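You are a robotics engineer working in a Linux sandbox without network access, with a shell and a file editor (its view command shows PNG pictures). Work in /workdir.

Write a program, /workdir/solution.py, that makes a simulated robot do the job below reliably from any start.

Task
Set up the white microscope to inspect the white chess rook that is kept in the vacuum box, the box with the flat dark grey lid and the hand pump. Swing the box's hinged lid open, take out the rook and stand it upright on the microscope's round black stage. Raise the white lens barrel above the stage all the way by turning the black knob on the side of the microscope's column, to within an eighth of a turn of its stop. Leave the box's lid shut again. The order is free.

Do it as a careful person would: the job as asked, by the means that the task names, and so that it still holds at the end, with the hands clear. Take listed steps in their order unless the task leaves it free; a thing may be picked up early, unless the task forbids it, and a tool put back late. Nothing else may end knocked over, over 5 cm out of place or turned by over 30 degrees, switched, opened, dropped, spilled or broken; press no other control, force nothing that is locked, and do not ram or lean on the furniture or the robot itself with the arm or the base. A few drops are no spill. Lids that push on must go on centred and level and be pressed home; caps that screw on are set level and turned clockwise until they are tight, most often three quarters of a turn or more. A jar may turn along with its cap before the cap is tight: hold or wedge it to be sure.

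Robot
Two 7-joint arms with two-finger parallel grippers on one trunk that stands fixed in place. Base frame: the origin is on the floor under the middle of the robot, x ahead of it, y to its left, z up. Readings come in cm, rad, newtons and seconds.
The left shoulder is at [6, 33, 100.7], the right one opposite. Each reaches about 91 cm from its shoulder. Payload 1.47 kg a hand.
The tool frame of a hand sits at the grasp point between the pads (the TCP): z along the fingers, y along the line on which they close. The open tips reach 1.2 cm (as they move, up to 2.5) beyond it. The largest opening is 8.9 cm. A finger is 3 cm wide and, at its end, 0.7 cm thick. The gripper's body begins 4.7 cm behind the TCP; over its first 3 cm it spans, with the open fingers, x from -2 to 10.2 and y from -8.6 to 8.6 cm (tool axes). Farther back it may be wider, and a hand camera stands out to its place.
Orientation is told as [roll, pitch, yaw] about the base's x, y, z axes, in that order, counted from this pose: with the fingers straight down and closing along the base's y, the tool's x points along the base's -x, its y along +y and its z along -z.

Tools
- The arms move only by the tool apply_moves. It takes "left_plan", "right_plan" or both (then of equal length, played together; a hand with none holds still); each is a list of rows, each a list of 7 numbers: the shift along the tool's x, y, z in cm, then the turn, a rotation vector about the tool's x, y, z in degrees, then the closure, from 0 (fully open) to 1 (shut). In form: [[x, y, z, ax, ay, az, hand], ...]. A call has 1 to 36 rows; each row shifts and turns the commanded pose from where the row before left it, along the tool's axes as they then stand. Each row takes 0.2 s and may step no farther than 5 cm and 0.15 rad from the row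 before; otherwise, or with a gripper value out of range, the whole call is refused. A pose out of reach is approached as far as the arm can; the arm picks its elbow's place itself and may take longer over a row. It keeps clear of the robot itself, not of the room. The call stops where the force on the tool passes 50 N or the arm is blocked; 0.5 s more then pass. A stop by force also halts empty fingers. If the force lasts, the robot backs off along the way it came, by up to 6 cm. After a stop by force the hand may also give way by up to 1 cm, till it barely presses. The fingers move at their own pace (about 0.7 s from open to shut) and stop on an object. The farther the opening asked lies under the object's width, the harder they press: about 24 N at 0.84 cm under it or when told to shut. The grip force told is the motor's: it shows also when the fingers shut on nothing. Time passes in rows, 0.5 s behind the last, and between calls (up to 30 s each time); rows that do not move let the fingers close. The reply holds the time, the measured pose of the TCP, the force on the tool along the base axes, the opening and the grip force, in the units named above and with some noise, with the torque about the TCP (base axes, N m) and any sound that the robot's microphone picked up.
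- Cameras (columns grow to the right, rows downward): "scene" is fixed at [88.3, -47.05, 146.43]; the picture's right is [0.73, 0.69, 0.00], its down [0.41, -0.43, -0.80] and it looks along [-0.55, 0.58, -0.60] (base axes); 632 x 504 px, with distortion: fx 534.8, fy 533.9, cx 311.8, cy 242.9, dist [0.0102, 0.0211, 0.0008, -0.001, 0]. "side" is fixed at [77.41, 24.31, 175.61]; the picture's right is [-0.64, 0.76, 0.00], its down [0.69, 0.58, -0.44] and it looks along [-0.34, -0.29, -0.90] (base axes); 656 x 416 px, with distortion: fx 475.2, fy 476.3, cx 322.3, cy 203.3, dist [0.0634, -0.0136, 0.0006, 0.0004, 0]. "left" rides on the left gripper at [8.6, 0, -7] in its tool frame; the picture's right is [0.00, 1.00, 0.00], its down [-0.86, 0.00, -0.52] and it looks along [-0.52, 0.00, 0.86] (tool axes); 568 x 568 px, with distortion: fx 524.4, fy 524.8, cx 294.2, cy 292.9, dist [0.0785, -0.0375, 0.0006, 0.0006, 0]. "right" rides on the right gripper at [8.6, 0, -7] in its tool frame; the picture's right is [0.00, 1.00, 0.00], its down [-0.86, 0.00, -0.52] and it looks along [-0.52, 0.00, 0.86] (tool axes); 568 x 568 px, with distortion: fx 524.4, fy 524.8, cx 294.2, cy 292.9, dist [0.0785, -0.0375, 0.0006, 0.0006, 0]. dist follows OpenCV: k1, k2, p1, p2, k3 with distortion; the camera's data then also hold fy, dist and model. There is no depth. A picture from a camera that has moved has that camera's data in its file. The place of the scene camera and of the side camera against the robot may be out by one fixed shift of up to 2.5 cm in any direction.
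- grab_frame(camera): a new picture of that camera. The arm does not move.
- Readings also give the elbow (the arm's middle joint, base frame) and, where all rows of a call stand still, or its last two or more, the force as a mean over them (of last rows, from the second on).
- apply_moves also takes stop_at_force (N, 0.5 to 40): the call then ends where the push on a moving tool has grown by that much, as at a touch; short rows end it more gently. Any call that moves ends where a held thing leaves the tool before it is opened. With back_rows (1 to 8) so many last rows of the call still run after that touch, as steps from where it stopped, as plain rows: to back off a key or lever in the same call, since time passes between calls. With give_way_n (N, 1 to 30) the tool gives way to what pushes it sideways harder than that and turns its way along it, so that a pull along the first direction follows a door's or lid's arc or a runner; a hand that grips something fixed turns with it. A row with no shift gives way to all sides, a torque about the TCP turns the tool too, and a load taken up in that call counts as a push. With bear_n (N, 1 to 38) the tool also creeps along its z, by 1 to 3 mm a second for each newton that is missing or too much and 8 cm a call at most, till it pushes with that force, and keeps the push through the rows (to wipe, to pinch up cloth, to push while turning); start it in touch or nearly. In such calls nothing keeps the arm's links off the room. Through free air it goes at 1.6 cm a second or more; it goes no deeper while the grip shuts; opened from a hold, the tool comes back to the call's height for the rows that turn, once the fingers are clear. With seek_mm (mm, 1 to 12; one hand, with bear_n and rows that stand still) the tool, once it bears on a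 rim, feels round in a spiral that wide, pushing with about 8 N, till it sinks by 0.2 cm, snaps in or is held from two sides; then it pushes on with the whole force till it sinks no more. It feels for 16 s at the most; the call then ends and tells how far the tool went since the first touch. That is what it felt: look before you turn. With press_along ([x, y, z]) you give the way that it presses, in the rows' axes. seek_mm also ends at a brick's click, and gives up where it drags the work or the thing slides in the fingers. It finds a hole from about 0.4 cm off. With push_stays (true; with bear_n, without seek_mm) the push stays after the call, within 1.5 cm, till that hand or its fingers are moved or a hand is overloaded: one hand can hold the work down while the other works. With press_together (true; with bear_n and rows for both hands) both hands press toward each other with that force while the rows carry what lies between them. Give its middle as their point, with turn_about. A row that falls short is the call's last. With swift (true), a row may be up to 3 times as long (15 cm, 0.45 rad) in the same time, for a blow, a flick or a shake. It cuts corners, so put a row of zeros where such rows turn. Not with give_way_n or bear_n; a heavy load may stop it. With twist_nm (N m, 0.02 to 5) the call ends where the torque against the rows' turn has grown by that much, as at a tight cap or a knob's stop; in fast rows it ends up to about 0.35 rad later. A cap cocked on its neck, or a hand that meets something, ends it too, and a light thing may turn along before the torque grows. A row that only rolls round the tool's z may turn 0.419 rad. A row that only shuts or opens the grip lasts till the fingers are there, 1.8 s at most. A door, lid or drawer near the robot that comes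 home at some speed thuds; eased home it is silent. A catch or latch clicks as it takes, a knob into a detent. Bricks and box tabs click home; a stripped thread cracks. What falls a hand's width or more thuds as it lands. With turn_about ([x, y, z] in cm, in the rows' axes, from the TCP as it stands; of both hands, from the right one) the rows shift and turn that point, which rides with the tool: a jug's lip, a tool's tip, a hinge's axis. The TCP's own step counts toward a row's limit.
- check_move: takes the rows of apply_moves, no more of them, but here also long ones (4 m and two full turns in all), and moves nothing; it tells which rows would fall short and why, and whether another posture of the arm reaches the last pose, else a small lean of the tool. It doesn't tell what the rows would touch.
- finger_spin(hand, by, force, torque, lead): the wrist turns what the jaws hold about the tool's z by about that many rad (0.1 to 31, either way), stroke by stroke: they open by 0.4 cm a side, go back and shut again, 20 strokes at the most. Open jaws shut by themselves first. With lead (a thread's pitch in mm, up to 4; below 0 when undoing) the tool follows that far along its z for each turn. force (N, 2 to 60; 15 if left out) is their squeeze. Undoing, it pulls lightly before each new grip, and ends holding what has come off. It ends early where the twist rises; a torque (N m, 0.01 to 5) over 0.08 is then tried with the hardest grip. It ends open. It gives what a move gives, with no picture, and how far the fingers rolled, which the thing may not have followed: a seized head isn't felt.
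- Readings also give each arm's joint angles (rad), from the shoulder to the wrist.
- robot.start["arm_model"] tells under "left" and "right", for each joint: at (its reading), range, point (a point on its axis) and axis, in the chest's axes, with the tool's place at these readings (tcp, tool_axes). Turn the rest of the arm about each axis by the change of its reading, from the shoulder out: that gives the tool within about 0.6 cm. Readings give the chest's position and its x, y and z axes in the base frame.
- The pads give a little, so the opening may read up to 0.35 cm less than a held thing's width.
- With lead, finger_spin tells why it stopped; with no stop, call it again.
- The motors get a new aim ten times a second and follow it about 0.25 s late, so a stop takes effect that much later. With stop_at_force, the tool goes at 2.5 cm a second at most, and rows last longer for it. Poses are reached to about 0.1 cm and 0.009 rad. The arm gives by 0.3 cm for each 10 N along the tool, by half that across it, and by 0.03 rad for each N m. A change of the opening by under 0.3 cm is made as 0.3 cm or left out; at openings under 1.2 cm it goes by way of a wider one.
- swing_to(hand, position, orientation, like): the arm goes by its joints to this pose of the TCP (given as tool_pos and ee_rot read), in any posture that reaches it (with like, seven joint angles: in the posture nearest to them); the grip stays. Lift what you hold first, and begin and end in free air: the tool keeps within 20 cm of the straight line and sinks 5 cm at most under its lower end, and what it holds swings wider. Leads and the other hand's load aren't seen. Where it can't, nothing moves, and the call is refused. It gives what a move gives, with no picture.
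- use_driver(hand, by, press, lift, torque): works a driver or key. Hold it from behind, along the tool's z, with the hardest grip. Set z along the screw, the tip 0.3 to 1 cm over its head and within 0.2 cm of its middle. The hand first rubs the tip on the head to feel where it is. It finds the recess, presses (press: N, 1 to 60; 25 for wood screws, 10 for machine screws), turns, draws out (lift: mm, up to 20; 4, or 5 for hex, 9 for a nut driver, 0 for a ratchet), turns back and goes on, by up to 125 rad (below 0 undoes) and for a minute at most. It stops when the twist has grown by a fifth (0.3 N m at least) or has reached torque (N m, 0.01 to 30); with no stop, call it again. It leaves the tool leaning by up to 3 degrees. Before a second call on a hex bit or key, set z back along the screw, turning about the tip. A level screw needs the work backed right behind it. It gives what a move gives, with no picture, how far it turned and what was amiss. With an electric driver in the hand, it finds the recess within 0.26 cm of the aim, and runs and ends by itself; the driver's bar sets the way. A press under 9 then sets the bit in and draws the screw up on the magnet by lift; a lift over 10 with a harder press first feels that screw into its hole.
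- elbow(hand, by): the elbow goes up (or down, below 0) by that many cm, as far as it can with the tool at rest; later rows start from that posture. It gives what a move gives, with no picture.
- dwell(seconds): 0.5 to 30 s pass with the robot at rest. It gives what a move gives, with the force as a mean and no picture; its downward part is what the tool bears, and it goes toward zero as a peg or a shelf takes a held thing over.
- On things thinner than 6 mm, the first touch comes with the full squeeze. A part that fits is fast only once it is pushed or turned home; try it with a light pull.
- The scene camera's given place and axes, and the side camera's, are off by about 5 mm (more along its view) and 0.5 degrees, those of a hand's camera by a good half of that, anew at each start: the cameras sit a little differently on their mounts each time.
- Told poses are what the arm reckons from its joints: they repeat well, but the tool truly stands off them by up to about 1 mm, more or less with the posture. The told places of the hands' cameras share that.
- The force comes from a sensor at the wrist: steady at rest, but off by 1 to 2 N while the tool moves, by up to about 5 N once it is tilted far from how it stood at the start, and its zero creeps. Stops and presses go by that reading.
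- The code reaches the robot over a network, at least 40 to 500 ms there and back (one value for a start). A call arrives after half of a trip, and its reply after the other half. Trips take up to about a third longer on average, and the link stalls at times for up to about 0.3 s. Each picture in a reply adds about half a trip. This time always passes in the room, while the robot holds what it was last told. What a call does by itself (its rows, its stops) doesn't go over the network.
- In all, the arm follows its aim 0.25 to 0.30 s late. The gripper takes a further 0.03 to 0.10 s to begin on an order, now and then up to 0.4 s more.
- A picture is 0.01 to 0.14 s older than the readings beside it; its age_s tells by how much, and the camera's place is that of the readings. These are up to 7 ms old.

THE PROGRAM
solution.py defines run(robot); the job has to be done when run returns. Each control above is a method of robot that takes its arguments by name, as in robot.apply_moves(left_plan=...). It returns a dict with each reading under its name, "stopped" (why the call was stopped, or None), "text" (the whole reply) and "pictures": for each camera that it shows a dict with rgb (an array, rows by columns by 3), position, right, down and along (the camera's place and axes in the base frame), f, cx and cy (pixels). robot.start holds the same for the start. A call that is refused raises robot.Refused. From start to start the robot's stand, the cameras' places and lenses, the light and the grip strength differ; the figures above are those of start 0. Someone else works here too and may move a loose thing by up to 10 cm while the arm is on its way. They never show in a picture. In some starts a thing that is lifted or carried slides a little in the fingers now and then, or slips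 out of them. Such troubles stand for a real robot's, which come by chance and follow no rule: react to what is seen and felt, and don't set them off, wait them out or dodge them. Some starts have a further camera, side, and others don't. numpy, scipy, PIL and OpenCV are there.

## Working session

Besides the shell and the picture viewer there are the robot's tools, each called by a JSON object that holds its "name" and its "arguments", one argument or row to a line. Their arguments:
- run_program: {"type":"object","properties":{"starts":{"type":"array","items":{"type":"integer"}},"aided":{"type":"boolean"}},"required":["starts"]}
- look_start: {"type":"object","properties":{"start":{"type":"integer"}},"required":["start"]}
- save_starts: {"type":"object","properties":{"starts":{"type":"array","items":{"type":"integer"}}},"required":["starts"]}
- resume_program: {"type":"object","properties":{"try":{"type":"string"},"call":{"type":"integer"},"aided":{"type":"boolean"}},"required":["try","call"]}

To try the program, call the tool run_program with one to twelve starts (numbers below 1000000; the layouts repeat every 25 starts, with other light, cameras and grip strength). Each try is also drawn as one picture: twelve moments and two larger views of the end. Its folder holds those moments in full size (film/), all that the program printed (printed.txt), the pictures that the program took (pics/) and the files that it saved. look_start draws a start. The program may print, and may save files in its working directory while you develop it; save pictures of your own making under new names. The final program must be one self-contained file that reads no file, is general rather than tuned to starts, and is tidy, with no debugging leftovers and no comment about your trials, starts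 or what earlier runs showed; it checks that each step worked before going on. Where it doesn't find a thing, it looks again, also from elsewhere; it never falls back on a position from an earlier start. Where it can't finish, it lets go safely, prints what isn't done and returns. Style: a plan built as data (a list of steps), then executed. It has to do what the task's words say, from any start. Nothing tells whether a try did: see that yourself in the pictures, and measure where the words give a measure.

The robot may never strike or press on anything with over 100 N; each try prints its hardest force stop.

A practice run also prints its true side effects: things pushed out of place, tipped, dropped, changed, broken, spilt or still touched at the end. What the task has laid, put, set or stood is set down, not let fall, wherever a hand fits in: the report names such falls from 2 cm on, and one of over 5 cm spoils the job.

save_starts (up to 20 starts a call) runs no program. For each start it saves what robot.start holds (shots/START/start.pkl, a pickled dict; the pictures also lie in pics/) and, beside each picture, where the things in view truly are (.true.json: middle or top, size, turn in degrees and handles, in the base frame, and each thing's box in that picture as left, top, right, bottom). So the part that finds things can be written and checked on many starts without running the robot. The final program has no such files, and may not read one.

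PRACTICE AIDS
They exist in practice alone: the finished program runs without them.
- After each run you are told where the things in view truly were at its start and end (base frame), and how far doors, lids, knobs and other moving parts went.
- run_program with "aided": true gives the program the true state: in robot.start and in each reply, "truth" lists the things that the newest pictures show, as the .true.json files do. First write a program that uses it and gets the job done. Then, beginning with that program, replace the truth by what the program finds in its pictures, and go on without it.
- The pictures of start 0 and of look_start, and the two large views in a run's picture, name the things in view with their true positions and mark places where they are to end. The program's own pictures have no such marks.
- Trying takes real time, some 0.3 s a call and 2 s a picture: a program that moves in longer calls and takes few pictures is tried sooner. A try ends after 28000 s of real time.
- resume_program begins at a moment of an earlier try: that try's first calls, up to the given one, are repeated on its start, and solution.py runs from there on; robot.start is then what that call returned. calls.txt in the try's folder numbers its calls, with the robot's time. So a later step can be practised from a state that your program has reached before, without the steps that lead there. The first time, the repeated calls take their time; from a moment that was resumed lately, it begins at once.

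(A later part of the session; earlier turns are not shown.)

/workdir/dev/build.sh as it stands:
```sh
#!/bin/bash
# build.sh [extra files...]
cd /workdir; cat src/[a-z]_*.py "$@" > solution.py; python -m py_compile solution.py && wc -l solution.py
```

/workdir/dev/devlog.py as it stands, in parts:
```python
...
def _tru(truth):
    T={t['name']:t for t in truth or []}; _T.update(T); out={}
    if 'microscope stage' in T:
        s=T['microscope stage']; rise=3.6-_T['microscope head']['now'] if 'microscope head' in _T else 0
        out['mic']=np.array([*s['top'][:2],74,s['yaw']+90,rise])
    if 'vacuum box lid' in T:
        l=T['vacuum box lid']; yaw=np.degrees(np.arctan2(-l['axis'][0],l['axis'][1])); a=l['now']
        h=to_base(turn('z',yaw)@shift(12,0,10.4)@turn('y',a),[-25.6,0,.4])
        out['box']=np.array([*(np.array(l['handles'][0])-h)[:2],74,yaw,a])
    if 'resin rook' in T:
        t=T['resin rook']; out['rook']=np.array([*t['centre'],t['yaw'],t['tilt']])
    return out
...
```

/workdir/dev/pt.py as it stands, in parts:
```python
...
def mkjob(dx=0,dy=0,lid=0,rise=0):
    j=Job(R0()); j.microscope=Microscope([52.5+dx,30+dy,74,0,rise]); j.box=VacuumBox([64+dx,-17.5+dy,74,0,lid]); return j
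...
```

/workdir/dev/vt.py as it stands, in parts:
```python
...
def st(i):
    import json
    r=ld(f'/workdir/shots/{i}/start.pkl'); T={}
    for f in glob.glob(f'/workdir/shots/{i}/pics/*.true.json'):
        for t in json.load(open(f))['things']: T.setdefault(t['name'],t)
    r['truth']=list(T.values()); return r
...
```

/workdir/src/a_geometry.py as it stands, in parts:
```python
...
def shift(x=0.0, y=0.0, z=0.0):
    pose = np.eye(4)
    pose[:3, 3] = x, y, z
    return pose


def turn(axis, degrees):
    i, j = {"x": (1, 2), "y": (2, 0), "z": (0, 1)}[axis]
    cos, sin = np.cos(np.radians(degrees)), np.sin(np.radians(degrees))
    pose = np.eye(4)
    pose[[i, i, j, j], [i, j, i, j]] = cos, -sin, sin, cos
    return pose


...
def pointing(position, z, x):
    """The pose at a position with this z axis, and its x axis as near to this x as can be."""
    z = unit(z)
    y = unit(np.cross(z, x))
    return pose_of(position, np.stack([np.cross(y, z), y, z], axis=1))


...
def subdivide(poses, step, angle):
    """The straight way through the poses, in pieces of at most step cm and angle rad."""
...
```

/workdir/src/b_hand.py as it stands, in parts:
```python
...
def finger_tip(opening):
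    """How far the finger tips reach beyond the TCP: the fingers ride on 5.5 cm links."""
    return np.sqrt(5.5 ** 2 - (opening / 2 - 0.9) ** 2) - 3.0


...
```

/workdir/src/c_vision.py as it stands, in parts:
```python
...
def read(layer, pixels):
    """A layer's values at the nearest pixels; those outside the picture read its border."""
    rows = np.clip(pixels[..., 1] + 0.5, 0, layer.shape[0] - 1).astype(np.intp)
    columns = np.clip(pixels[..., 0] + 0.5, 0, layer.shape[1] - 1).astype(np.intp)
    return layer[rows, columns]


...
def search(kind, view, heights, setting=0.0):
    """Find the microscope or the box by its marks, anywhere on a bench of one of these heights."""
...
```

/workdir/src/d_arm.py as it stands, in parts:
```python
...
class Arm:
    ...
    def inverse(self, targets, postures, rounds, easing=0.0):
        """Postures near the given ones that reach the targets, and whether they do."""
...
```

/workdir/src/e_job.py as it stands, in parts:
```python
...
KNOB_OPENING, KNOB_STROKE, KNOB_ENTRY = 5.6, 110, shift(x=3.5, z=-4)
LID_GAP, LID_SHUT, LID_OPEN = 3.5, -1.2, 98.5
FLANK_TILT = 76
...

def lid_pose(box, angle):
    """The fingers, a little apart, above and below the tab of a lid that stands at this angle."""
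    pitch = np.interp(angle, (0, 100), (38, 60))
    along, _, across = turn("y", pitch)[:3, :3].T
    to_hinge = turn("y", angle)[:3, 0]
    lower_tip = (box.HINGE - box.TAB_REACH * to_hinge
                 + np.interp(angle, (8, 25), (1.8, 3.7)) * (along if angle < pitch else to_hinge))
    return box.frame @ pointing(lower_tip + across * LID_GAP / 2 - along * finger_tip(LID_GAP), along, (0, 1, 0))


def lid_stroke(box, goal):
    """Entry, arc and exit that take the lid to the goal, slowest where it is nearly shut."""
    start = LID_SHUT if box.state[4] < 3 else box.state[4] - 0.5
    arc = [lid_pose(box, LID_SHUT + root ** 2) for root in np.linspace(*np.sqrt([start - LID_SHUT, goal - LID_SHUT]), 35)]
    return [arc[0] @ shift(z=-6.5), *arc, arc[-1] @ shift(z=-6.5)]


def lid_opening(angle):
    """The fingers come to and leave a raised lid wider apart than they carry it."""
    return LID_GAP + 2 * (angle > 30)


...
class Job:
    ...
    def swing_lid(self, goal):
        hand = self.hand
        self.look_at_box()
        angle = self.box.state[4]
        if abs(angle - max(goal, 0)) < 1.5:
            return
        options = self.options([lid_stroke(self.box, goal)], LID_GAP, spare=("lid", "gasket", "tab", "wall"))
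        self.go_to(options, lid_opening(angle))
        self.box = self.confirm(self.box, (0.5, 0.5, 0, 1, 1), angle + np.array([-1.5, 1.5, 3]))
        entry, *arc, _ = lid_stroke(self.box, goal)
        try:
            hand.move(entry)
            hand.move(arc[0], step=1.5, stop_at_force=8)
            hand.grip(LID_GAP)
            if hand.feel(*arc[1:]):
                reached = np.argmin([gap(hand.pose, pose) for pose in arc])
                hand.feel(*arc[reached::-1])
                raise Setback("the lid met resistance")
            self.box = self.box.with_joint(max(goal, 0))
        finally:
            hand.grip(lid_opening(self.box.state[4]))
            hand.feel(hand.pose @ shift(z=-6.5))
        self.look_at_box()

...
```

```bash
cd /workdir; python - <<'E'
s=open('src/e_job.py').read()
a=s.index('def lid_stroke(box, goal):'); b=s.index('def lid_opening(angle):')
s=s[:a]+'''def lid_stroke(box, goal):
    """Entry, arc and exit that take the lid to the goal, slowest where it is nearly shut."""
    start = LID_SHUT if box.state[4] < 3 else box.state[4] - 0.5
    angles = LID_SHUT + np.linspace(*np.cbrt([start - LID_SHUT, goal - LID_SHUT]), 54) ** 3
    arc = [lid_pose(box, angle) for angle in angles]
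    return [arc[0] @ shift(z=-6.5), *arc, arc[-1] @ shift(z=-6.5)]


'''+s[b:]
open('src/e_job.py','w').write(s)
E
cat > /tmp/a.py <<'E'
exec(open('/workdir/dev/pt.py').read())
j=mkjob(-5,-10)
print(j.arm.low,j.arm.high)
for sw in (0,-15,15):
    stroke=[p@turn('y',sw) for p in lid_stroke(j.box,LID_OPEN)]; stroke[0]=stroke[1]@shift(z=-6.5)
    q,able=j.arm.inverse(stroke[0],np.array([(0.6, 0.6, 0, 1.5, -1.8, 1.0, 0)],float),30,easing=.3); print(sw,q,able)
    for k,pose in enumerate(subdivide(stroke,3,.2)[1:]):
        q,re=j.arm.inverse(pose,q,3)
        if k%8==0 or not re[0]: print('  ',k,q,re)
E
python /tmp/a.py
```

```text
[-3.05 -2.02 -3.05 -0.05 -3.05 -1.66 -3.05] [3.05 2.06 3.05 3.16 3.05 3.11 3.05]
0 [[ 0.24 -0.59 -0.21  2.94 -2.41  0.18  0.79]] [ True]
   0 [[ 0.36 -0.47 -0.31  2.89 -2.51  0.26  0.9 ]] [ True]
   8 [[ 0.53 -0.25 -0.43  2.78 -2.68  0.36  1.13]] [ True]
   16 [[ 0.51 -0.28 -0.42  2.77 -2.65  0.33  1.08]] [ True]
   24 [[ 0.42 -0.34 -0.36  2.75 -2.51  0.23  0.91]] [ True]
   32 [[ 0.14 -0.35 -0.17  2.67 -2.16  0.03  0.54]] [ True]
   36 [[-0.23 -0.37  0.13  2.71 -1.43 -0.11 -0.18]] [False]
   40 [[ 0.35 -0.43 -0.31  2.66 -0.87  0.18 -0.75]] [ True]
   48 [[ 0.69 -0.21 -0.55  2.19 -0.38  0.5  -1.19]] [ True]
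   56 [[ 0.6   0.36 -0.63  1.43  0.23  0.9  -1.62]] [ True]
-15 [[ 0.34 -0.56  0.06  2.98 -1.67  0.54  0.42]] [ True]
   0 [[ 0.31 -0.43  0.04  2.92 -1.83  0.53  0.56]] [ True]
   8 [[ 0.29 -0.22 -0.01  2.81 -2.06  0.55  0.76]] [ True]
   16 [[ 0.28 -0.25 -0.01  2.81 -2.03  0.54  0.71]] [ True]
   24 [[ 0.26 -0.33 -0.01  2.81 -1.89  0.48  0.52]] [ True]
   32 [[ 0.24 -0.4  -0.03  2.75 -1.58  0.42  0.15]] [ True]
   40 [[ 0.32 -0.39 -0.11  2.57 -1.11  0.5  -0.37]] [ True]
   48 [[ 0.43 -0.14 -0.21  2.11 -0.69  0.68 -0.83]] [ True]
   56 [[ 0.36  0.35 -0.24  1.37 -0.32  0.97 -1.22]] [ True]
15 [[ 0.76 -0.84 -1.24  2.91 -2.54  0.13  0.21]] [ True]
   0 [[ 0.94 -0.86 -1.35  2.87 -2.6   0.23  0.25]] [ True]
   8 [[ 1.23 -0.88 -1.55  2.78 -2.69  0.36  0.31]] [ True]
   16 [[ 1.21 -0.87 -1.51  2.78 -2.65  0.34  0.31]] [ True]
   24 [[ 1.12 -0.79 -1.38  2.76 -2.51  0.25  0.27]] [ True]
   32 [[ 0.98 -0.58 -1.18  2.65 -2.24  0.03  0.2 ]] [ True]
   40 [[ 0.3  -0.17 -0.47  2.28 -2.31 -0.44  0.61]] [ True]
   48 [[ 0.22  0.22 -0.37  1.53 -2.58 -0.84  1.1 ]] [ True]
   53 [[ 0.03  0.95 -0.49  0.29 -2.4  -1.41  1.4 ]] [False]
   54 [[ 0.15  0.79 -0.58  0.69 -2.35 -1.28  1.24]] [False]
   55 [[ 0.04  1.   -0.65  0.29 -2.23 -1.44  1.36]] [False]
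   56 [[ 0.19  0.83 -0.76  0.69 -2.19 -1.35  1.2 ]] [False]
   57 [[ 0.06  0.99 -0.82  0.29 -2.06 -1.52  1.36]] [False]
   58 [[ 0.23  0.83 -0.94  0.69 -2.05 -1.46  1.18]] [False]
```

```bash
cd /workdir; python - <<'E'
s=open('src/e_job.py').read()
def rep(a,b):
    global s
    assert s.count(a)==1,a
    s=s.replace(a,b)
a=s.index('def lid_pose(box, angle):'); b=s.index('def lid_opening(angle):')
s=s[:a]+'''def lid_pose(box, angle, swerve):
    """The fingers, a little apart, above and below the tab of a lid that stands at this angle.

    They come in from the side by the swerve, which keeps the wrist bent.
    """
    pitch = np.interp(angle, (0, 100), (38, 60))
    along, _, across = turn("y", pitch)[:3, :3].T
    to_hinge = turn("y", angle)[:3, 0]
    lower_tip = (box.HINGE - box.TAB_REACH * to_hinge
                 + np.interp(angle, (8, 25), (1.8, 3.7)) * (along if angle < pitch else to_hinge))
    between_tips = box.frame @ pointing(lower_tip + across * LID_GAP / 2, along, (0, 1, 0))
    return between_tips @ turn("y", swerve) @ shift(z=-finger_tip(LID_GAP) - 1.5 * abs(np.radians(swerve)))


def lid_stroke(box, goal, swerve):
    """Entry, arc and exit that take the lid to the goal, slowest where it is nearly shut."""
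    start = LID_SHUT if box.state[4] < 3 else box.state[4] - 0.5
    angles = LID_SHUT + np.linspace(*np.cbrt([start - LID_SHUT, goal - LID_SHUT]), 54) ** 3
    arc = [lid_pose(box, angle, swerve) for angle in angles]
    return [arc[0] @ shift(z=-6.5), *arc, arc[-1] @ shift(z=-6.5)]


'''+s[b:]
rep('''        options = self.options([lid_stroke(self.box, goal)], LID_GAP, spare=("lid", "gasket", "tab", "wall"))
''','''        for swerve in (-15, 0, 15):
            options = self.options([lid_stroke(self.box, goal, swerve)], LID_GAP, ("lid", "gasket", "tab", "wall"))
            if options:
                break
''')
rep("entry, *arc, _ = lid_stroke(self.box, goal)","entry, *arc, _ = lid_stroke(self.box, goal, swerve)")
rep("LID_GAP, LID_SHUT, LID_OPEN = 3.5, -1.2, 98.5","LID_GAP, LID_SHUT, LID_OPEN = 3.5, -1.2, 99")
open('src/e_job.py','w').write(s)
E
cat > /tmp/a.py <<'E'
exec(open('/workdir/dev/pt.py').read())
print(sorted({(round(tuple(t['top'] for t in st_)[0][0],1),round(tuple(t['top'] for t in st_)[0][1],1)) for st_ in [[t for f in glob.glob(f'/workdir/shots/{i}/pics/*.true.json') for t in __import__('json').load(open(f))['things'] if t['name']=='microscope stage'] for i in range(40)] if st_}))
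for dx,dy in ((0,0),(-5,-10),(0,-5),(-5,0),(-5,-5),(0,-10)):
  for lid,goal in ((0,LID_OPEN),(99,LID_SHUT)):
    j=mkjob(dx,dy,lid); o=j.options([lid_stroke(j.box,goal,-15)],LID_GAP,("lid","gasket","tab","wall"))
    if not o: print(dx,dy,lid,'NONE'); continue
    q=o[0][1][None]; W=[]
    for pose in subdivide(o[0][0],3,.2)[1:]: q,re=j.arm.inverse(pose,q,3); W.append(q[0])
    print(dx,dy,lid,np.min(W,0),np.max(W,0))
E
python /tmp/a.py
```

```text
[(47.5, 20.0), (47.5, 25.0), (52.5, 20.0), (52.5, 25.0), (52.5, 30.0)]
0 0 0 [ 0.39 -0.11 -0.21  0.4  -1.74  0.63 -1.19] [ 0.69  0.87 -0.04  2.61 -0.27  1.47  0.65]
0 0 99 [ 0.37 -0.16 -0.14  0.57 -1.74  0.63 -1.15] [ 0.65  0.83  0.05  2.64 -0.36  1.37  0.65]
-5 -10 0 [ 0.31 -0.44 -0.3   1.31 -2.02  0.46 -1.22] [ 0.5   0.41  0.01  2.92 -0.29  1.08  0.74]
-5 -10 99 [ 0.04 -0.59 -0.06  1.34 -2.03  0.36 -1.16] [ 0.27  0.39  0.29  2.98 -0.41  1.05  0.77]
0 -5 0 [ 0.35 -0.18 -0.21  0.81 -1.9   0.54 -1.2 ] [ 0.53  0.71 -0.03  2.7  -0.28  1.27  0.69]
0 -5 99 [ 0.28 -0.27 -0.07  0.86 -1.9   0.51 -1.16] [ 0.41  0.69  0.13  2.74 -0.39  1.23  0.69]
-5 0 0 [ 0.56 -0.26 -0.34  1.08 -1.68  0.72 -1.1 ] [ 0.81  0.54 -0.04  2.73 -0.28  1.22  0.67]
-5 0 99 [ 0.38 -0.3  -0.05  1.12 -1.67  0.66 -1.02] [ 0.56  0.51  0.26  2.76 -0.45  1.2   0.67]
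-5 -5 0 [ 0.52 -0.35 -0.37  1.22 -1.83  0.62 -1.17] [ 0.67  0.46 -0.04  2.84 -0.26  1.14  0.69]
-5 -5 99 [ 0.28 -0.45 -0.06  1.25 -1.82  0.53 -1.09] [ 0.39  0.44  0.28  2.89 -0.43  1.12  0.71]
0 -10 0 [ 0.26 -0.25 -0.18  0.96 -2.08  0.41 -1.26] [ 0.37  0.64  0.    2.76 -0.29  1.19  0.75]
0 -10 99 [ 0.17 -0.35 -0.09  1.   -2.08  0.39 -1.22] [ 0.29  0.62  0.11  2.81 -0.36  1.15  0.76]
```

```bash
cd /workdir; python - <<'E'
s=open('src/e_job.py').read()
def rep(a,b):
    global s
    assert s.count(a)==1,a
    s=s.replace(a,b)
rep('''    They come in from the side by the swerve, which keeps the wrist bent.
    """
    pitch = np.interp(angle, (0, 100), (38, 60))
''','''    While the lid is low they come in from the side by the swerve, which keeps the wrist bent.
    """
    pitch, swerve = np.interp(angle, (0, 100), (38, 60)), np.interp(angle, (50, 100), (swerve, 0))
''')
open('src/e_job.py','w').write(s)
E
python /tmp/a.py | tail -12; dev/build.sh dev/devlog.py
```

```text
0 0 0 [ 0.31 -0.11 -0.23  0.92 -1.74  0.63 -1.33] [ 0.69  0.67 -0.04  2.61 -0.04  1.13  0.65]
0 0 99 [ 0.26 -0.16 -0.15  0.94 -1.74  0.63 -1.29] [ 0.65  0.66  0.05  2.64 -0.12  1.09  0.65]
-5 -10 0 [ 0.31 -0.44 -0.39  1.41 -2.02  0.46 -1.55] [0.53 0.37 0.01 2.92 0.11 0.97 0.74]
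-5 -10 99 [-0.06 -0.61 -0.06  1.43 -2.03  0.32 -1.45] [ 0.22  0.34  0.38  2.98 -0.06  0.92  0.79]
0 -5 0 [ 0.26 -0.18 -0.24  1.02 -1.9   0.54 -1.42] [ 0.53  0.61 -0.03  2.7   0.01  1.09  0.69]
0 -5 99 [ 0.18 -0.27 -0.13  1.04 -1.9   0.52 -1.37] [ 0.45  0.6   0.1   2.74 -0.09  1.05  0.69]
-5 0 0 [ 0.51 -0.26 -0.39  1.3  -1.68  0.72 -1.35] [ 0.81  0.44 -0.04  2.73  0.03  1.02  0.67]
-5 0 99 [ 0.3  -0.3  -0.1   1.32 -1.67  0.66 -1.25] [ 0.57  0.42  0.26  2.76 -0.15  0.98  0.67]
-5 -5 0 [ 0.48 -0.35 -0.44  1.37 -1.83  0.62 -1.46] [ 0.68  0.4  -0.04  2.84  0.09  0.99  0.69]
-5 -5 99 [ 0.2  -0.46 -0.07  1.39 -1.82  0.5  -1.34] [ 0.34  0.37  0.34  2.89 -0.11  0.94  0.71]
0 -10 0 [ 0.18 -0.25 -0.22  1.08 -2.08  0.41 -1.51] [0.37 0.58 0.   2.76 0.04 1.06 0.75]
0 -10 99 [ 0.1  -0.35 -0.12  1.1  -2.08  0.39 -1.47] [ 0.29  0.56  0.11  2.81 -0.05  1.02  0.76]
1281 solution.py
```

{"name": "run_program", "arguments": {
  "starts": [2,3,18,1],
  "aided": true
}}

```text
start 2: the program ran to its end; ended at 247 s after 131 calls; force stops 0; side effects: none; picture: runs/012_start2/film.png
truly, at the start (base frame, cm): vacuum box lid middle [58.8, -27.5, 84.7], turned to -0.0 degrees (shut 0.0, open 100.0); resin rook middle [59.0, -27.5, 78.2], turned -90.0 degrees; microscope stage top [47.5, 20.0, 77.0], turned -90.0 degrees; microscope focus knob middle [58.0, 15.3, 89.0], turned to 300.0 degrees (shut 0.0, open 300.0); microscope head middle [49.2, 20.0, 88.6], slid to 3.6 (shut 0.0, open 3.7)
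truly, at the end (base frame, cm): vacuum box lid middle [58.8, -27.5, 84.7], turned to -0.0 degrees (shut 0.0, open 100.0); resin rook middle [47.3, 20.2, 79.6], turned 24.0 degrees; microscope stage top [47.5, 20.0, 77.0], turned -90.0 degrees; microscope focus knob middle [58.0, 15.3, 89.0], turned to 2.3 degrees (shut 0.0, open 300.0); microscope head middle [49.2, 20.0, 92.2], slid to 0.03 (shut 0.0, open 3.7); microscope middle [49.0, 20.0, 92.7], turned -90.0 degrees; microscope power switch middle [39.9, 12.8, 78.3], turned to -24.0 degrees (shut -24.0, open 24.0); microscope cord middle [65.4, 10.8, 74.9]; microscope plug middle [75.0, 12.0, 75.3], turned -90.0 degrees; insert press power switch middle [83.4, -7.8, 79.5], turned to -24.0 degrees (shut -24.0, open 24.0); white test lead middle [65.1, 27.4, 74.3]; insert press handle middle [90.3, -1.0, 95.7], slid to -0.0 (shut 0.0, open 6.2); green test lead middle [72.1, 27.4, 74.3]; vacuum box middle [59.0, -31.0, 80.5], turned -90.0 degrees; insert press middle [91.0, -1.0, 88.5], turned -90.0 degrees; white lead first plug middle [67.2, 39.8, 74.6], turned 0.0 degrees
truly, parts that move: vacuum box lid turns from 0 (shut) to 100 (open) degrees: -0 at the start, -0 to 100 on the way, -0 at the end; microscope focus knob turns from 0 (shut) to 300 (open) degrees: 300 at the start, 2.3 to 300 on the way, 2.3 at the end; microscope head slides from 0 (shut) to 37 (open) mm: 36 at the start, 0.3 to 36 on the way, 0.3 at the end; microscope power switch turns from -24 (shut) to 24 (open) degrees: -24 at the start, -24 to -24 on the way, -24 at the end; insert press power switch turns from -24 (shut) to 24 (open) degrees: -24 at the start, -24 to -24 on the way, -24 at the end; insert press handle slides from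 0 (shut) to 62 (open) mm: -0 at the start, -0 to -0 on the way, -0 at the end; white lead first plug latch tab turns from 0 (shut) to 7 (open) degrees: -0 at the start, -0 to -0 on the way, -0 at the end; white lead second plug latch tab turns from 0 (shut) to 7 (open) degrees: -0 at the start, -0 to -0 on the way, -0 at the end
Could not take the rook from above: the rook is not between the fingers.
Done: the barrel is up, the rook stands on the stage and the lid is shut.

start 3: the program ran to its end; ended at 265 s after 116 calls; force stops 0; side effects: none; picture: runs/012_start3/film.png
truly, at the start (base frame, cm): vacuum box lid middle [63.8, -17.5, 84.7], turned to -0.0 degrees (shut 0.0, open 100.0); microscope stage top [52.5, 30.0, 77.0], turned -90.0 degrees; microscope focus knob middle [63.0, 25.3, 89.0], turned to 300.0 degrees (shut 0.0, open 300.0)
truly, at the end (base frame, cm): vacuum box lid middle [63.8, -17.5, 84.7], turned to -0.0 degrees (shut 0.0, open 100.0); resin rook middle [52.6, 30.1, 79.6], turned -36.0 degrees; microscope stage top [52.5, 30.0, 77.0], turned -90.0 degrees; microscope focus knob middle [63.0, 25.3, 89.0], turned to 1.9 degrees (shut 0.0, open 300.0); microscope head middle [54.2, 30.0, 92.2], slid to 0.02 (shut 0.0, open 3.7); microscope middle [54.0, 30.0, 92.7], turned -90.0 degrees; microscope cord middle [70.4, 20.8, 74.9]; microscope power switch middle [45.0, 22.8, 78.3], turned to -24.0 degrees (shut -24.0, open 24.0); microscope plug middle [80.0, 22.0, 75.3], turned -90.0 degrees; insert press power switch middle [88.4, 2.2, 79.5], turned to -24.0 degrees (shut -24.0, open 24.0); white test lead middle [70.1, 37.4, 74.3]; insert press handle middle [95.3, 9.0, 95.7], slid to -0.0 (shut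 0.0, open 6.2); green test lead middle [77.1, 37.4, 74.3]; vacuum box middle [64.0, -21.0, 80.5], turned -90.0 degrees; insert press middle [96.0, 9.0, 88.5], turned -90.0 degrees; white lead first plug middle [72.2, 49.8, 74.6], turned 0.0 degrees
truly, parts that move: vacuum box lid turns from 0 (shut) to 100 (open) degrees: -0 at the start, -0 to 100 on the way, -0 at the end; microscope focus knob turns from 0 (shut) to 300 (open) degrees: 300 at the start, 1.8 to 300 on the way, 1.9 at the end; microscope head slides from 0 (shut) to 37 (open) mm: 36 at the start, 0.2 to 36 on the way, 0.2 at the end; microscope power switch turns from -24 (shut) to 24 (open) degrees: -24 at the start, -24 to -24 on the way, -24 at the end; insert press power switch turns from -24 (shut) to 24 (open) degrees: -24 at the start, -24 to -24 on the way, -24 at the end; insert press handle slides from 0 (shut) to 62 (open) mm: -0 at the start, -0 to -0 on the way, -0 at the end; white lead first plug latch tab turns from 0 (shut) to 7 (open) degrees: -0 at the start, -0 to -0 on the way, -0 at the end; white lead second plug latch tab turns from 0 (shut) to 7 (open) degrees: -0 at the start, -0 to -0 on the way, -0 at the end
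Done: the barrel is up, the rook stands on the stage and the lid is shut.

start 18: the program ran to its end; ended at 235 s after 120 calls; force stops 0; side effects: none; picture: runs/012_start18/film.png
truly, at the start (base frame, cm): vacuum box lid middle [63.8, -27.5, 84.7], turned to -0.0 degrees (shut 0.0, open 100.0); microscope stage top [52.5, 20.0, 77.0], turned -90.0 degrees; microscope focus knob middle [63.0, 15.3, 89.0], turned to 300.0 degrees (shut 0.0, open 300.0); microscope head middle [54.2, 20.0, 88.6], slid to 3.6 (shut 0.0, open 3.7); microscope middle [54.0, 20.0, 92.7], turned -90.0 degrees; microscope power switch middle [44.9, 12.8, 78.3], turned to -24.0 degrees (shut -24.0, open 24.0)
truly, at the end (base frame, cm): vacuum box lid middle [63.8, -27.5, 84.7], turned to -0.0 degrees (shut 0.0, open 100.0); resin rook middle [52.4, 20.2, 79.6], turned -35.0 degrees; microscope stage top [52.5, 20.0, 77.0], turned -90.0 degrees; microscope focus knob middle [63.0, 15.3, 89.0], turned to 2.0 degrees (shut 0.0, open 300.0); microscope head middle [54.2, 20.0, 92.2], slid to 0.02 (shut 0.0, open 3.7); microscope middle [54.0, 20.0, 92.7], turned -90.0 degrees; microscope power switch middle [44.9, 12.8, 78.3], turned to -24.0 degrees (shut -24.0, open 24.0); microscope cord middle [70.4, 10.8, 74.9]; microscope plug middle [80.0, 12.0, 75.3], turned -90.0 degrees; insert press power switch middle [88.4, -7.8, 79.5], turned to -24.0 degrees (shut -24.0, open 24.0); white test lead middle [70.1, 27.4, 74.3]; insert press handle middle [95.3, -1.0, 95.7], slid to -0.0 (shut 0.0, open 6.2); green test lead middle [77.1, 27.4, 74.3]; vacuum box middle [64.0, -31.0, 80.5], turned -90.0 degrees; insert press middle [96.0, -1.0, 88.5], turned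 -90.0 degrees; white lead first plug middle [72.2, 39.8, 74.6], turned 0.0 degrees
truly, parts that move: vacuum box lid turns from 0 (shut) to 100 (open) degrees: -0 at the start, -0 to 100 on the way, -0 at the end; microscope focus knob turns from 0 (shut) to 300 (open) degrees: 300 at the start, 1.9 to 300 on the way, 2 at the end; microscope head slides from 0 (shut) to 37 (open) mm: 36 at the start, 0.2 to 36 on the way, 0.2 at the end; microscope power switch turns from -24 (shut) to 24 (open) degrees: -24 at the start, -24 to -24 on the way, -24 at the end; insert press power switch turns from -24 (shut) to 24 (open) degrees: -24 at the start, -24 to -24 on the way, -24 at the end; insert press handle slides from 0 (shut) to 62 (open) mm: -0 at the start, -0 to -0 on the way, -0 at the end; white lead first plug latch tab turns from 0 (shut) to 7 (open) degrees: -0 at the start, -0 to -0 on the way, -0 at the end; white lead second plug latch tab turns from 0 (shut) to 7 (open) degrees: -0 at the start, -0 to -0 on the way, -0 at the end
Done: the barrel is up, the rook stands on the stage and the lid is shut.

start 1: the program ran to its end; ended at 238 s after 118 calls; force stops 0; side effects: none; picture: runs/012_start1/film.png
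truly, at the start (base frame, cm): vacuum box lid middle [58.8, -27.5, 84.7], turned to -0.0 degrees (shut 0.0, open 100.0); resin rook middle [59.0, -27.5, 78.2], turned -90.0 degrees; microscope stage top [47.5, 20.0, 77.0], turned -90.0 degrees; microscope focus knob middle [58.0, 15.3, 89.0], turned to 300.0 degrees (shut 0.0, open 300.0); microscope head middle [49.2, 20.0, 88.6], slid to 3.6 (shut 0.0, open 3.7)
truly, at the end (base frame, cm): vacuum box lid middle [58.8, -27.5, 84.7], turned to -0.0 degrees (shut 0.0, open 100.0); resin rook middle [47.6, 20.0, 79.6], turned -31.0 degrees; microscope stage top [47.5, 20.0, 77.0], turned -90.0 degrees; microscope focus knob middle [58.0, 15.3, 89.0], turned to 2.1 degrees (shut 0.0, open 300.0); microscope head middle [49.2, 20.0, 92.2], slid to 0.03 (shut 0.0, open 3.7); microscope middle [49.0, 20.0, 92.7], turned -90.0 degrees; microscope cord middle [65.4, 10.8, 74.9]; microscope power switch middle [40.0, 12.8, 78.3], turned to -24.0 degrees (shut -24.0, open 24.0); microscope plug middle [75.0, 12.0, 75.3], turned -90.0 degrees; insert press power switch middle [83.4, -7.8, 79.5], turned to -24.0 degrees (shut -24.0, open 24.0); white test lead middle [65.1, 27.4, 74.3]; insert press handle middle [90.3, -1.0, 95.7], slid to -0.0 (shut 0.0, open 6.2); green test lead middle [72.1, 27.4, 74.3]; vacuum box middle [59.0, -31.0, 80.5], turned -90.0 degrees; insert press middle [91.0, -1.0, 88.5], turned -90.0 degrees; white lead first plug middle [67.2, 39.8, 74.6], turned 0.0 degrees
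truly, parts that move: vacuum box lid turns from 0 (shut) to 100 (open) degrees: -0 at the start, -0 to 99.8 on the way, -0 at the end; microscope focus knob turns from 0 (shut) to 300 (open) degrees: 300 at the start, 2 to 300 on the way, 2.1 at the end; microscope head slides from 0 (shut) to 37 (open) mm: 36 at the start, 0.2 to 36 on the way, 0.3 at the end; microscope power switch turns from -24 (shut) to 24 (open) degrees: -24 at the start, -24 to -24 on the way, -24 at the end; insert press power switch turns from -24 (shut) to 24 (open) degrees: -24 at the start, -24 to -24 on the way, -24 at the end; insert press handle slides from 0 (shut) to 62 (open) mm: -0 at the start, -0 to -0 on the way, -0 at the end; white lead first plug latch tab turns from 0 (shut) to 7 (open) degrees: -0 at the start, -0 to -0 on the way, -0 at the end; white lead second plug latch tab turns from 0 (shut) to 7 (open) degrees: -0 at the start, -0 to -0 on the way, -0 at the end
Done: the barrel is up, the rook stands on the stage and the lid is shut.
```

```bash
cd /workdir; cat > dev/summ.py <<'E'
import sys,glob,re,numpy as np
for d in sorted(sum((glob.glob(f'/workdir/runs/{a}*') for a in sys.argv[1:]),[])):
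    try: L=open(d+'/moves.txt').read().split('\n')
    except: continue
    ag={'mic':[],'box':[]}; er={'mic':[],'box':[]}; rk=[]; ih=[]; rm=[]; cpu=0
    for l in L:
        m=re.match(r'\s+v(\d+) (mic|box) agree ([\d.]+)( err \[(.*)\])?',l)
        if m:
            ag[m[2]].append(float(m[3]))
            if m[5] and int(m[1])>5: er[m[2]].append(np.array(m[5].split(),float))
        m=re.match(r'\s+v(\d+) rook (None|\[(.*)\] score ([\d.]+) ([\d.]+)) true ?(\[(.*)\])?',l)
        if m:
            if m[2]=='None': rk.append('v%s:None'%m[1])
            else:
                a=np.array(m[3].split(),float); e=np.linalg.norm(a[:3]-np.array(m[7].split(),float)[:3]) if m[7] else -1
                rk.append('%s/%s%s%s'%(m[4][1:],m[5][1:],'L'*(a[4]>0),'(e%.1f)'%e if e>.25 else ''))
        m=re.search(r'inhand \[(.*)\] tilt ([\d.]+)',l)
        if m: ih.append([*np.array(m[1].split(),float),float(m[2])])
        m=re.search(r'armroom ([-\d.]+)',l)
        if m: rm.append(float(m[1]))
        if l.startswith('cpu'): cpu+=float(l[4:])
    f=lambda a:np.abs(a).max(0).round(1).tolist() if len(a) else ''
    print(d.split('/')[-1],'mic',min(ag['mic'],default=0),f(er['mic']),'box',min(ag['box'],default=0),f(er['box']),'inhand',f(ih),'cpu %.0f'%cpu); print('    rook',' '.join(rk))
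E
python dev/summ.py 012; grep -B1 -A22 ">> take the rook from above" runs/012_start2/moves.txt | head -50 | cut -c1-170
```

```text
cpu 3.2
>> take the rook from above
play2  t111 p[ 49.32 -31.28 105.97] w5.49 F[-0.3 -0.2 -0.2] q[ 0.32 -0.37 -0.48  2.25  0.49  1.05 -2.03] armroom 13.9  
swing dq0.13 t112 p[ 54.59 -30.31  98.69] w5.49 F[-0.3 -0.1  0.1] q[ 0.34 -0.05 -0.36  2.08  0.24  1.   -1.87] armroom 15.2  
swing dq0.01 t114 p[ 58.98 -27.49  89.49] w5.49 F[-0.2  0.1 -0.3] q[ 0.09  0.28  0.01  1.9  -0.    0.96 -1.73] armroom 9.1  
   v13 rook [ 59.   -27.55  78.1    0.     0.  ] score 0.94 0.85 true [ 59.  -27.5  78.2 -90.    0. ]
play1  t119 p[ 59.1  -27.57  89.51] w5.49 F[-0.1  0.2  0. ] q[ 0.09  0.28  0.01  1.9  -0.    0.96 -1.73] armroom 9.0  
play10 {'stop_at_force': 8} t124 p[ 58.94 -27.61  80.5 ] w5.49 F[-0.3  0.1 -0.2] q[ 0.09  0.42  0.01  1.98 -0.02  0.74 -1.72] armroom 2.4  
play2  t125 p[ 58.94 -27.59  80.56] w0.00 F[-0.4  0.2 -0.1] q[ 0.09  0.42  0.01  1.98 -0.02  0.74 -1.72] armroom 2.5  
play2  t126 p[ 58.94 -27.59  80.56] w5.53 F[-0.2  0.1 -0.3] q[ 0.09  0.42  0.01  1.98 -0.02  0.74 -1.72] armroom 2.5  
play4  t128 p[ 58.91 -27.59  89.46] w5.53 F[-0.6 -0.1 -0.4] q[ 0.08  0.28  0.02  1.91 -0.01  0.96 -1.73] armroom 9.2  
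cpu 5.0
>> find the rook
swing dq0.05 t130 p[ 54.5  -30.    95.33] w5.53 F[-0.6 -0.1 -0.2] q[-0.06 -0.02 -0.01  2.17  0.45  0.9  -1.83] armroom 12.0  
swing dq0.01 t131 p[ 50.97 -32.86 101.14] w5.53 F[-0.4 -0.6  0. ] q[-0.11 -0.32 -0.13  2.43  0.9   0.85 -1.91] armroom 8.0  
play2  t132 p[ 51.   -32.81 101.1 ] w8.89 F[-0.4 -0.1 -0.1] q[-0.11 -0.32 -0.13  2.43  0.9   0.85 -1.91] armroom 8.0  
   v14 rook [ 51.47 -32.53  78.1    0.     0.  ] score 0.82 0.77 true [ 51.6 -32.5  78.2 -90.    0. ]
cpu 4.3
>> take the rook from above
play2  t138 p[ 51.   -32.81 101.1 ] w4.30 F[-0.6 -0.1 -0.3] q[-0.11 -0.32 -0.13  2.43  0.9   0.85 -1.91] armroom 8.0  
swing dq0.11 t140 p[ 51.43 -30.02  94.48] w4.30 F[-0.2 -0.1  0.1] q[-0.11 -0.03  0.03  2.17  0.4   1.03 -1.16] armroom 11.8  
swing dq0.03 t141 p[ 52.93 -31.72  89.04] w4.30 F[0.  0.2 0. ] q[ 0.14  0.26 -0.07  1.91 -0.1   1.21 -0.4 ] armroom 7.2  
   v15 rook [ 51.45 -32.54  78.1    0.     0.  ] score 0.95 0.93 true [ 51.6 -32.5  78.2 -90.    0. ]
play1  t146 p[ 52.83 -31.65  89.16] w4.30 F[-0.1  0.1 -0.1] q[ 0.14  0.25 -0.07  1.92 -0.1   1.2  -0.4 ] armroom 7.4  
play9 {'stop_at_force': 8} t150 p[ 51.66 -32.43  80.29] w4.30 F[-0.2  0.1 -0.2] q[ 0.13  0.36 -0.07  2.05 -0.11  0.97 -0.39] armroom 6.1  
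play2  t151 p[ 51.66 -32.42  80.29] w3.08 F[-0.2  0.2 -0.1] q[ 0.13  0.36 -0.07  2.05 -0.11  0.97 -0.39] armroom 6.1  
play8  t153 p[ 51.76 -32.4   91.26] w3.08 F[-0.2  0.1 -0.4] q[ 0.13  0.2  -0.07  1.92 -0.1   1.26 -0.41] armroom 3.6   inhand [ 0.18 -0.07 -0.17] tilt 0.0
cpu 4.1
>> set the rook on the bench
swing dq0.03 t156 p[ 53.5  -13.47  92.55] w3.08 F[-0.3  0.2 -0.6] q[ 0.49  0.31 -0.02  1.75 -0.19  1.25 -0.76] armroom 3.6   inhand [ 0.24  0.   -0.2 ] tilt 1.0
swing dq0.03 t158 p[46.53  6.67 87.42] w3.08 F[ 0.  -0.1 -0.7] q[ 0.86  0.48  0.    1.67 -0.27  1.1  -1.09] armroom 2.6   inhand [ 0.22  0.03 -0.12] tilt 0.0
play5 {'stop_at_force': 6} t161 p[47.35  5.27 80.57] w3.08 F[-0.1  0.   0. ] q[ 0.84  0.56 -0.01  1.75 -0.31  0.94 -1.06] armroom 1.7   inhand [ 0.23  0.   -0.17] tilt 0.
play10 {'stop_at_force': 3} t163 p[47.31  5.34 78.7 ] w3.08 F[-0.4 -0.1  0.4] q[ 0.84  0.6  -0.01  1.75 -0.31  0.9  -1.06] armroom -0.1 stopped in row 8 (right hand): the
play2  t164 p[47.32  5.34 78.7 ] w4.23 F[-0.2  0.   0. ] q[ 0.84  0.6  -0.01  1.75 -0.31  0.9  -1.06] armroom -0.1   inhand [ 0.2  -0.08 -0.13] tilt 0.0
play6  t166 p[46.45  6.67 87.42] w4.23 F[-0.1 -0.2 -0.2] q[ 0.84  0.48  0.02  1.67 -0.29  1.1  -1.09] armroom 2.7  
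   v16 rook [47.34  5.24 76.5   0.    0.  ] score 0.73 0.88 true [47.3  5.2 76.6  0.   0. ]
cpu 5.4
>> take the rook by its flank
swing dq0.05 t172 p[34.63  6.4  82.  ] w4.23 F[-0.2  0.3  0.1] q[ 0.83  0.44 -0.04  1.9   0.41  1.11 -1.52] armroom 6.2  
swing dq0.01 t174 p[30.1  9.5 82.4] w4.23 F[-0.4  0.3 -0.2] q[ 0.88  0.4  -0.18  2.13  1.15  1.13 -1.99] armroom 9.0  
swing dq0.04 t175 p[35.36  9.75 83.79] w4.23 F[-0.8  0.  -0.1] q[ 0.88  0.37 -0.26  2.35  1.86  1.14 -2.44] armroom 6.5  Traceback (most recent call last):
  File "/workdir/dev/summ.py", line 16, in <module>
    rk.append('%s/%s%s%s'%(m[4][1:],m[5][1:],'L'*(a[4]>0),'(e%.1f)'%e if e>.25 else ''))
                                             ~~~^^~~~~~~~
TypeError: can't multiply sequence by non-int of type 'numpy.bool'
```

```bash
cd /workdir; sed -i "s/'L'\*(a\[4\]>0)/'L'*int(a[4]>0)/" dev/summ.py; python dev/summ.py 012
```

```text
012_start1 mic 0.93 [0.0, 0.1, 0.0, 0.1, 0.0] box 0.8 [0.1, 0.2, 0.0, 0.4, 1.7] inhand [0.1, 0.0, 0.1, 1.0] cpu 38
    rook .99/.83 .94/.85 .91/.83 .90/.89 .79/.78 .71/.73
012_start18 mic 0.93 [0.3, 0.2, 0.2, 0.3, 0.0] box 0.8 [0.2, 0.2, 0.0, 0.7, 1.6] inhand [0.1, 0.2, 0.3, 1.0] cpu 43
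    rook .00/.83 .94/.84 .91/.85 .94/.92 .76/.78 .73/.75(e0.3)
012_start2 mic 0.94 [0.1, 0.1, 0.1, 0.1, 0.0] box 0.79 [0.1, 0.2, 0.1, 0.3, 1.5] inhand [0.2, 0.1, 0.2, 1.0] cpu 45
    rook .99/.83 .94/.85 .82/.77 .95/.93 .73/.88 .91/.94 .75/.72 .74/.77
012_start3 mic 0.88 [0.1, 0.1, 0.0, 0.1, 0.0] box 0.77 [0.1, 0.2, 0.0, 0.3, 1.6] inhand [0.2, 0.1, 0.1, 2.0] cpu 38
    rook .99/.83 .94/.85 .92/.86 .92/.92 .77/.74 .74/.74
```

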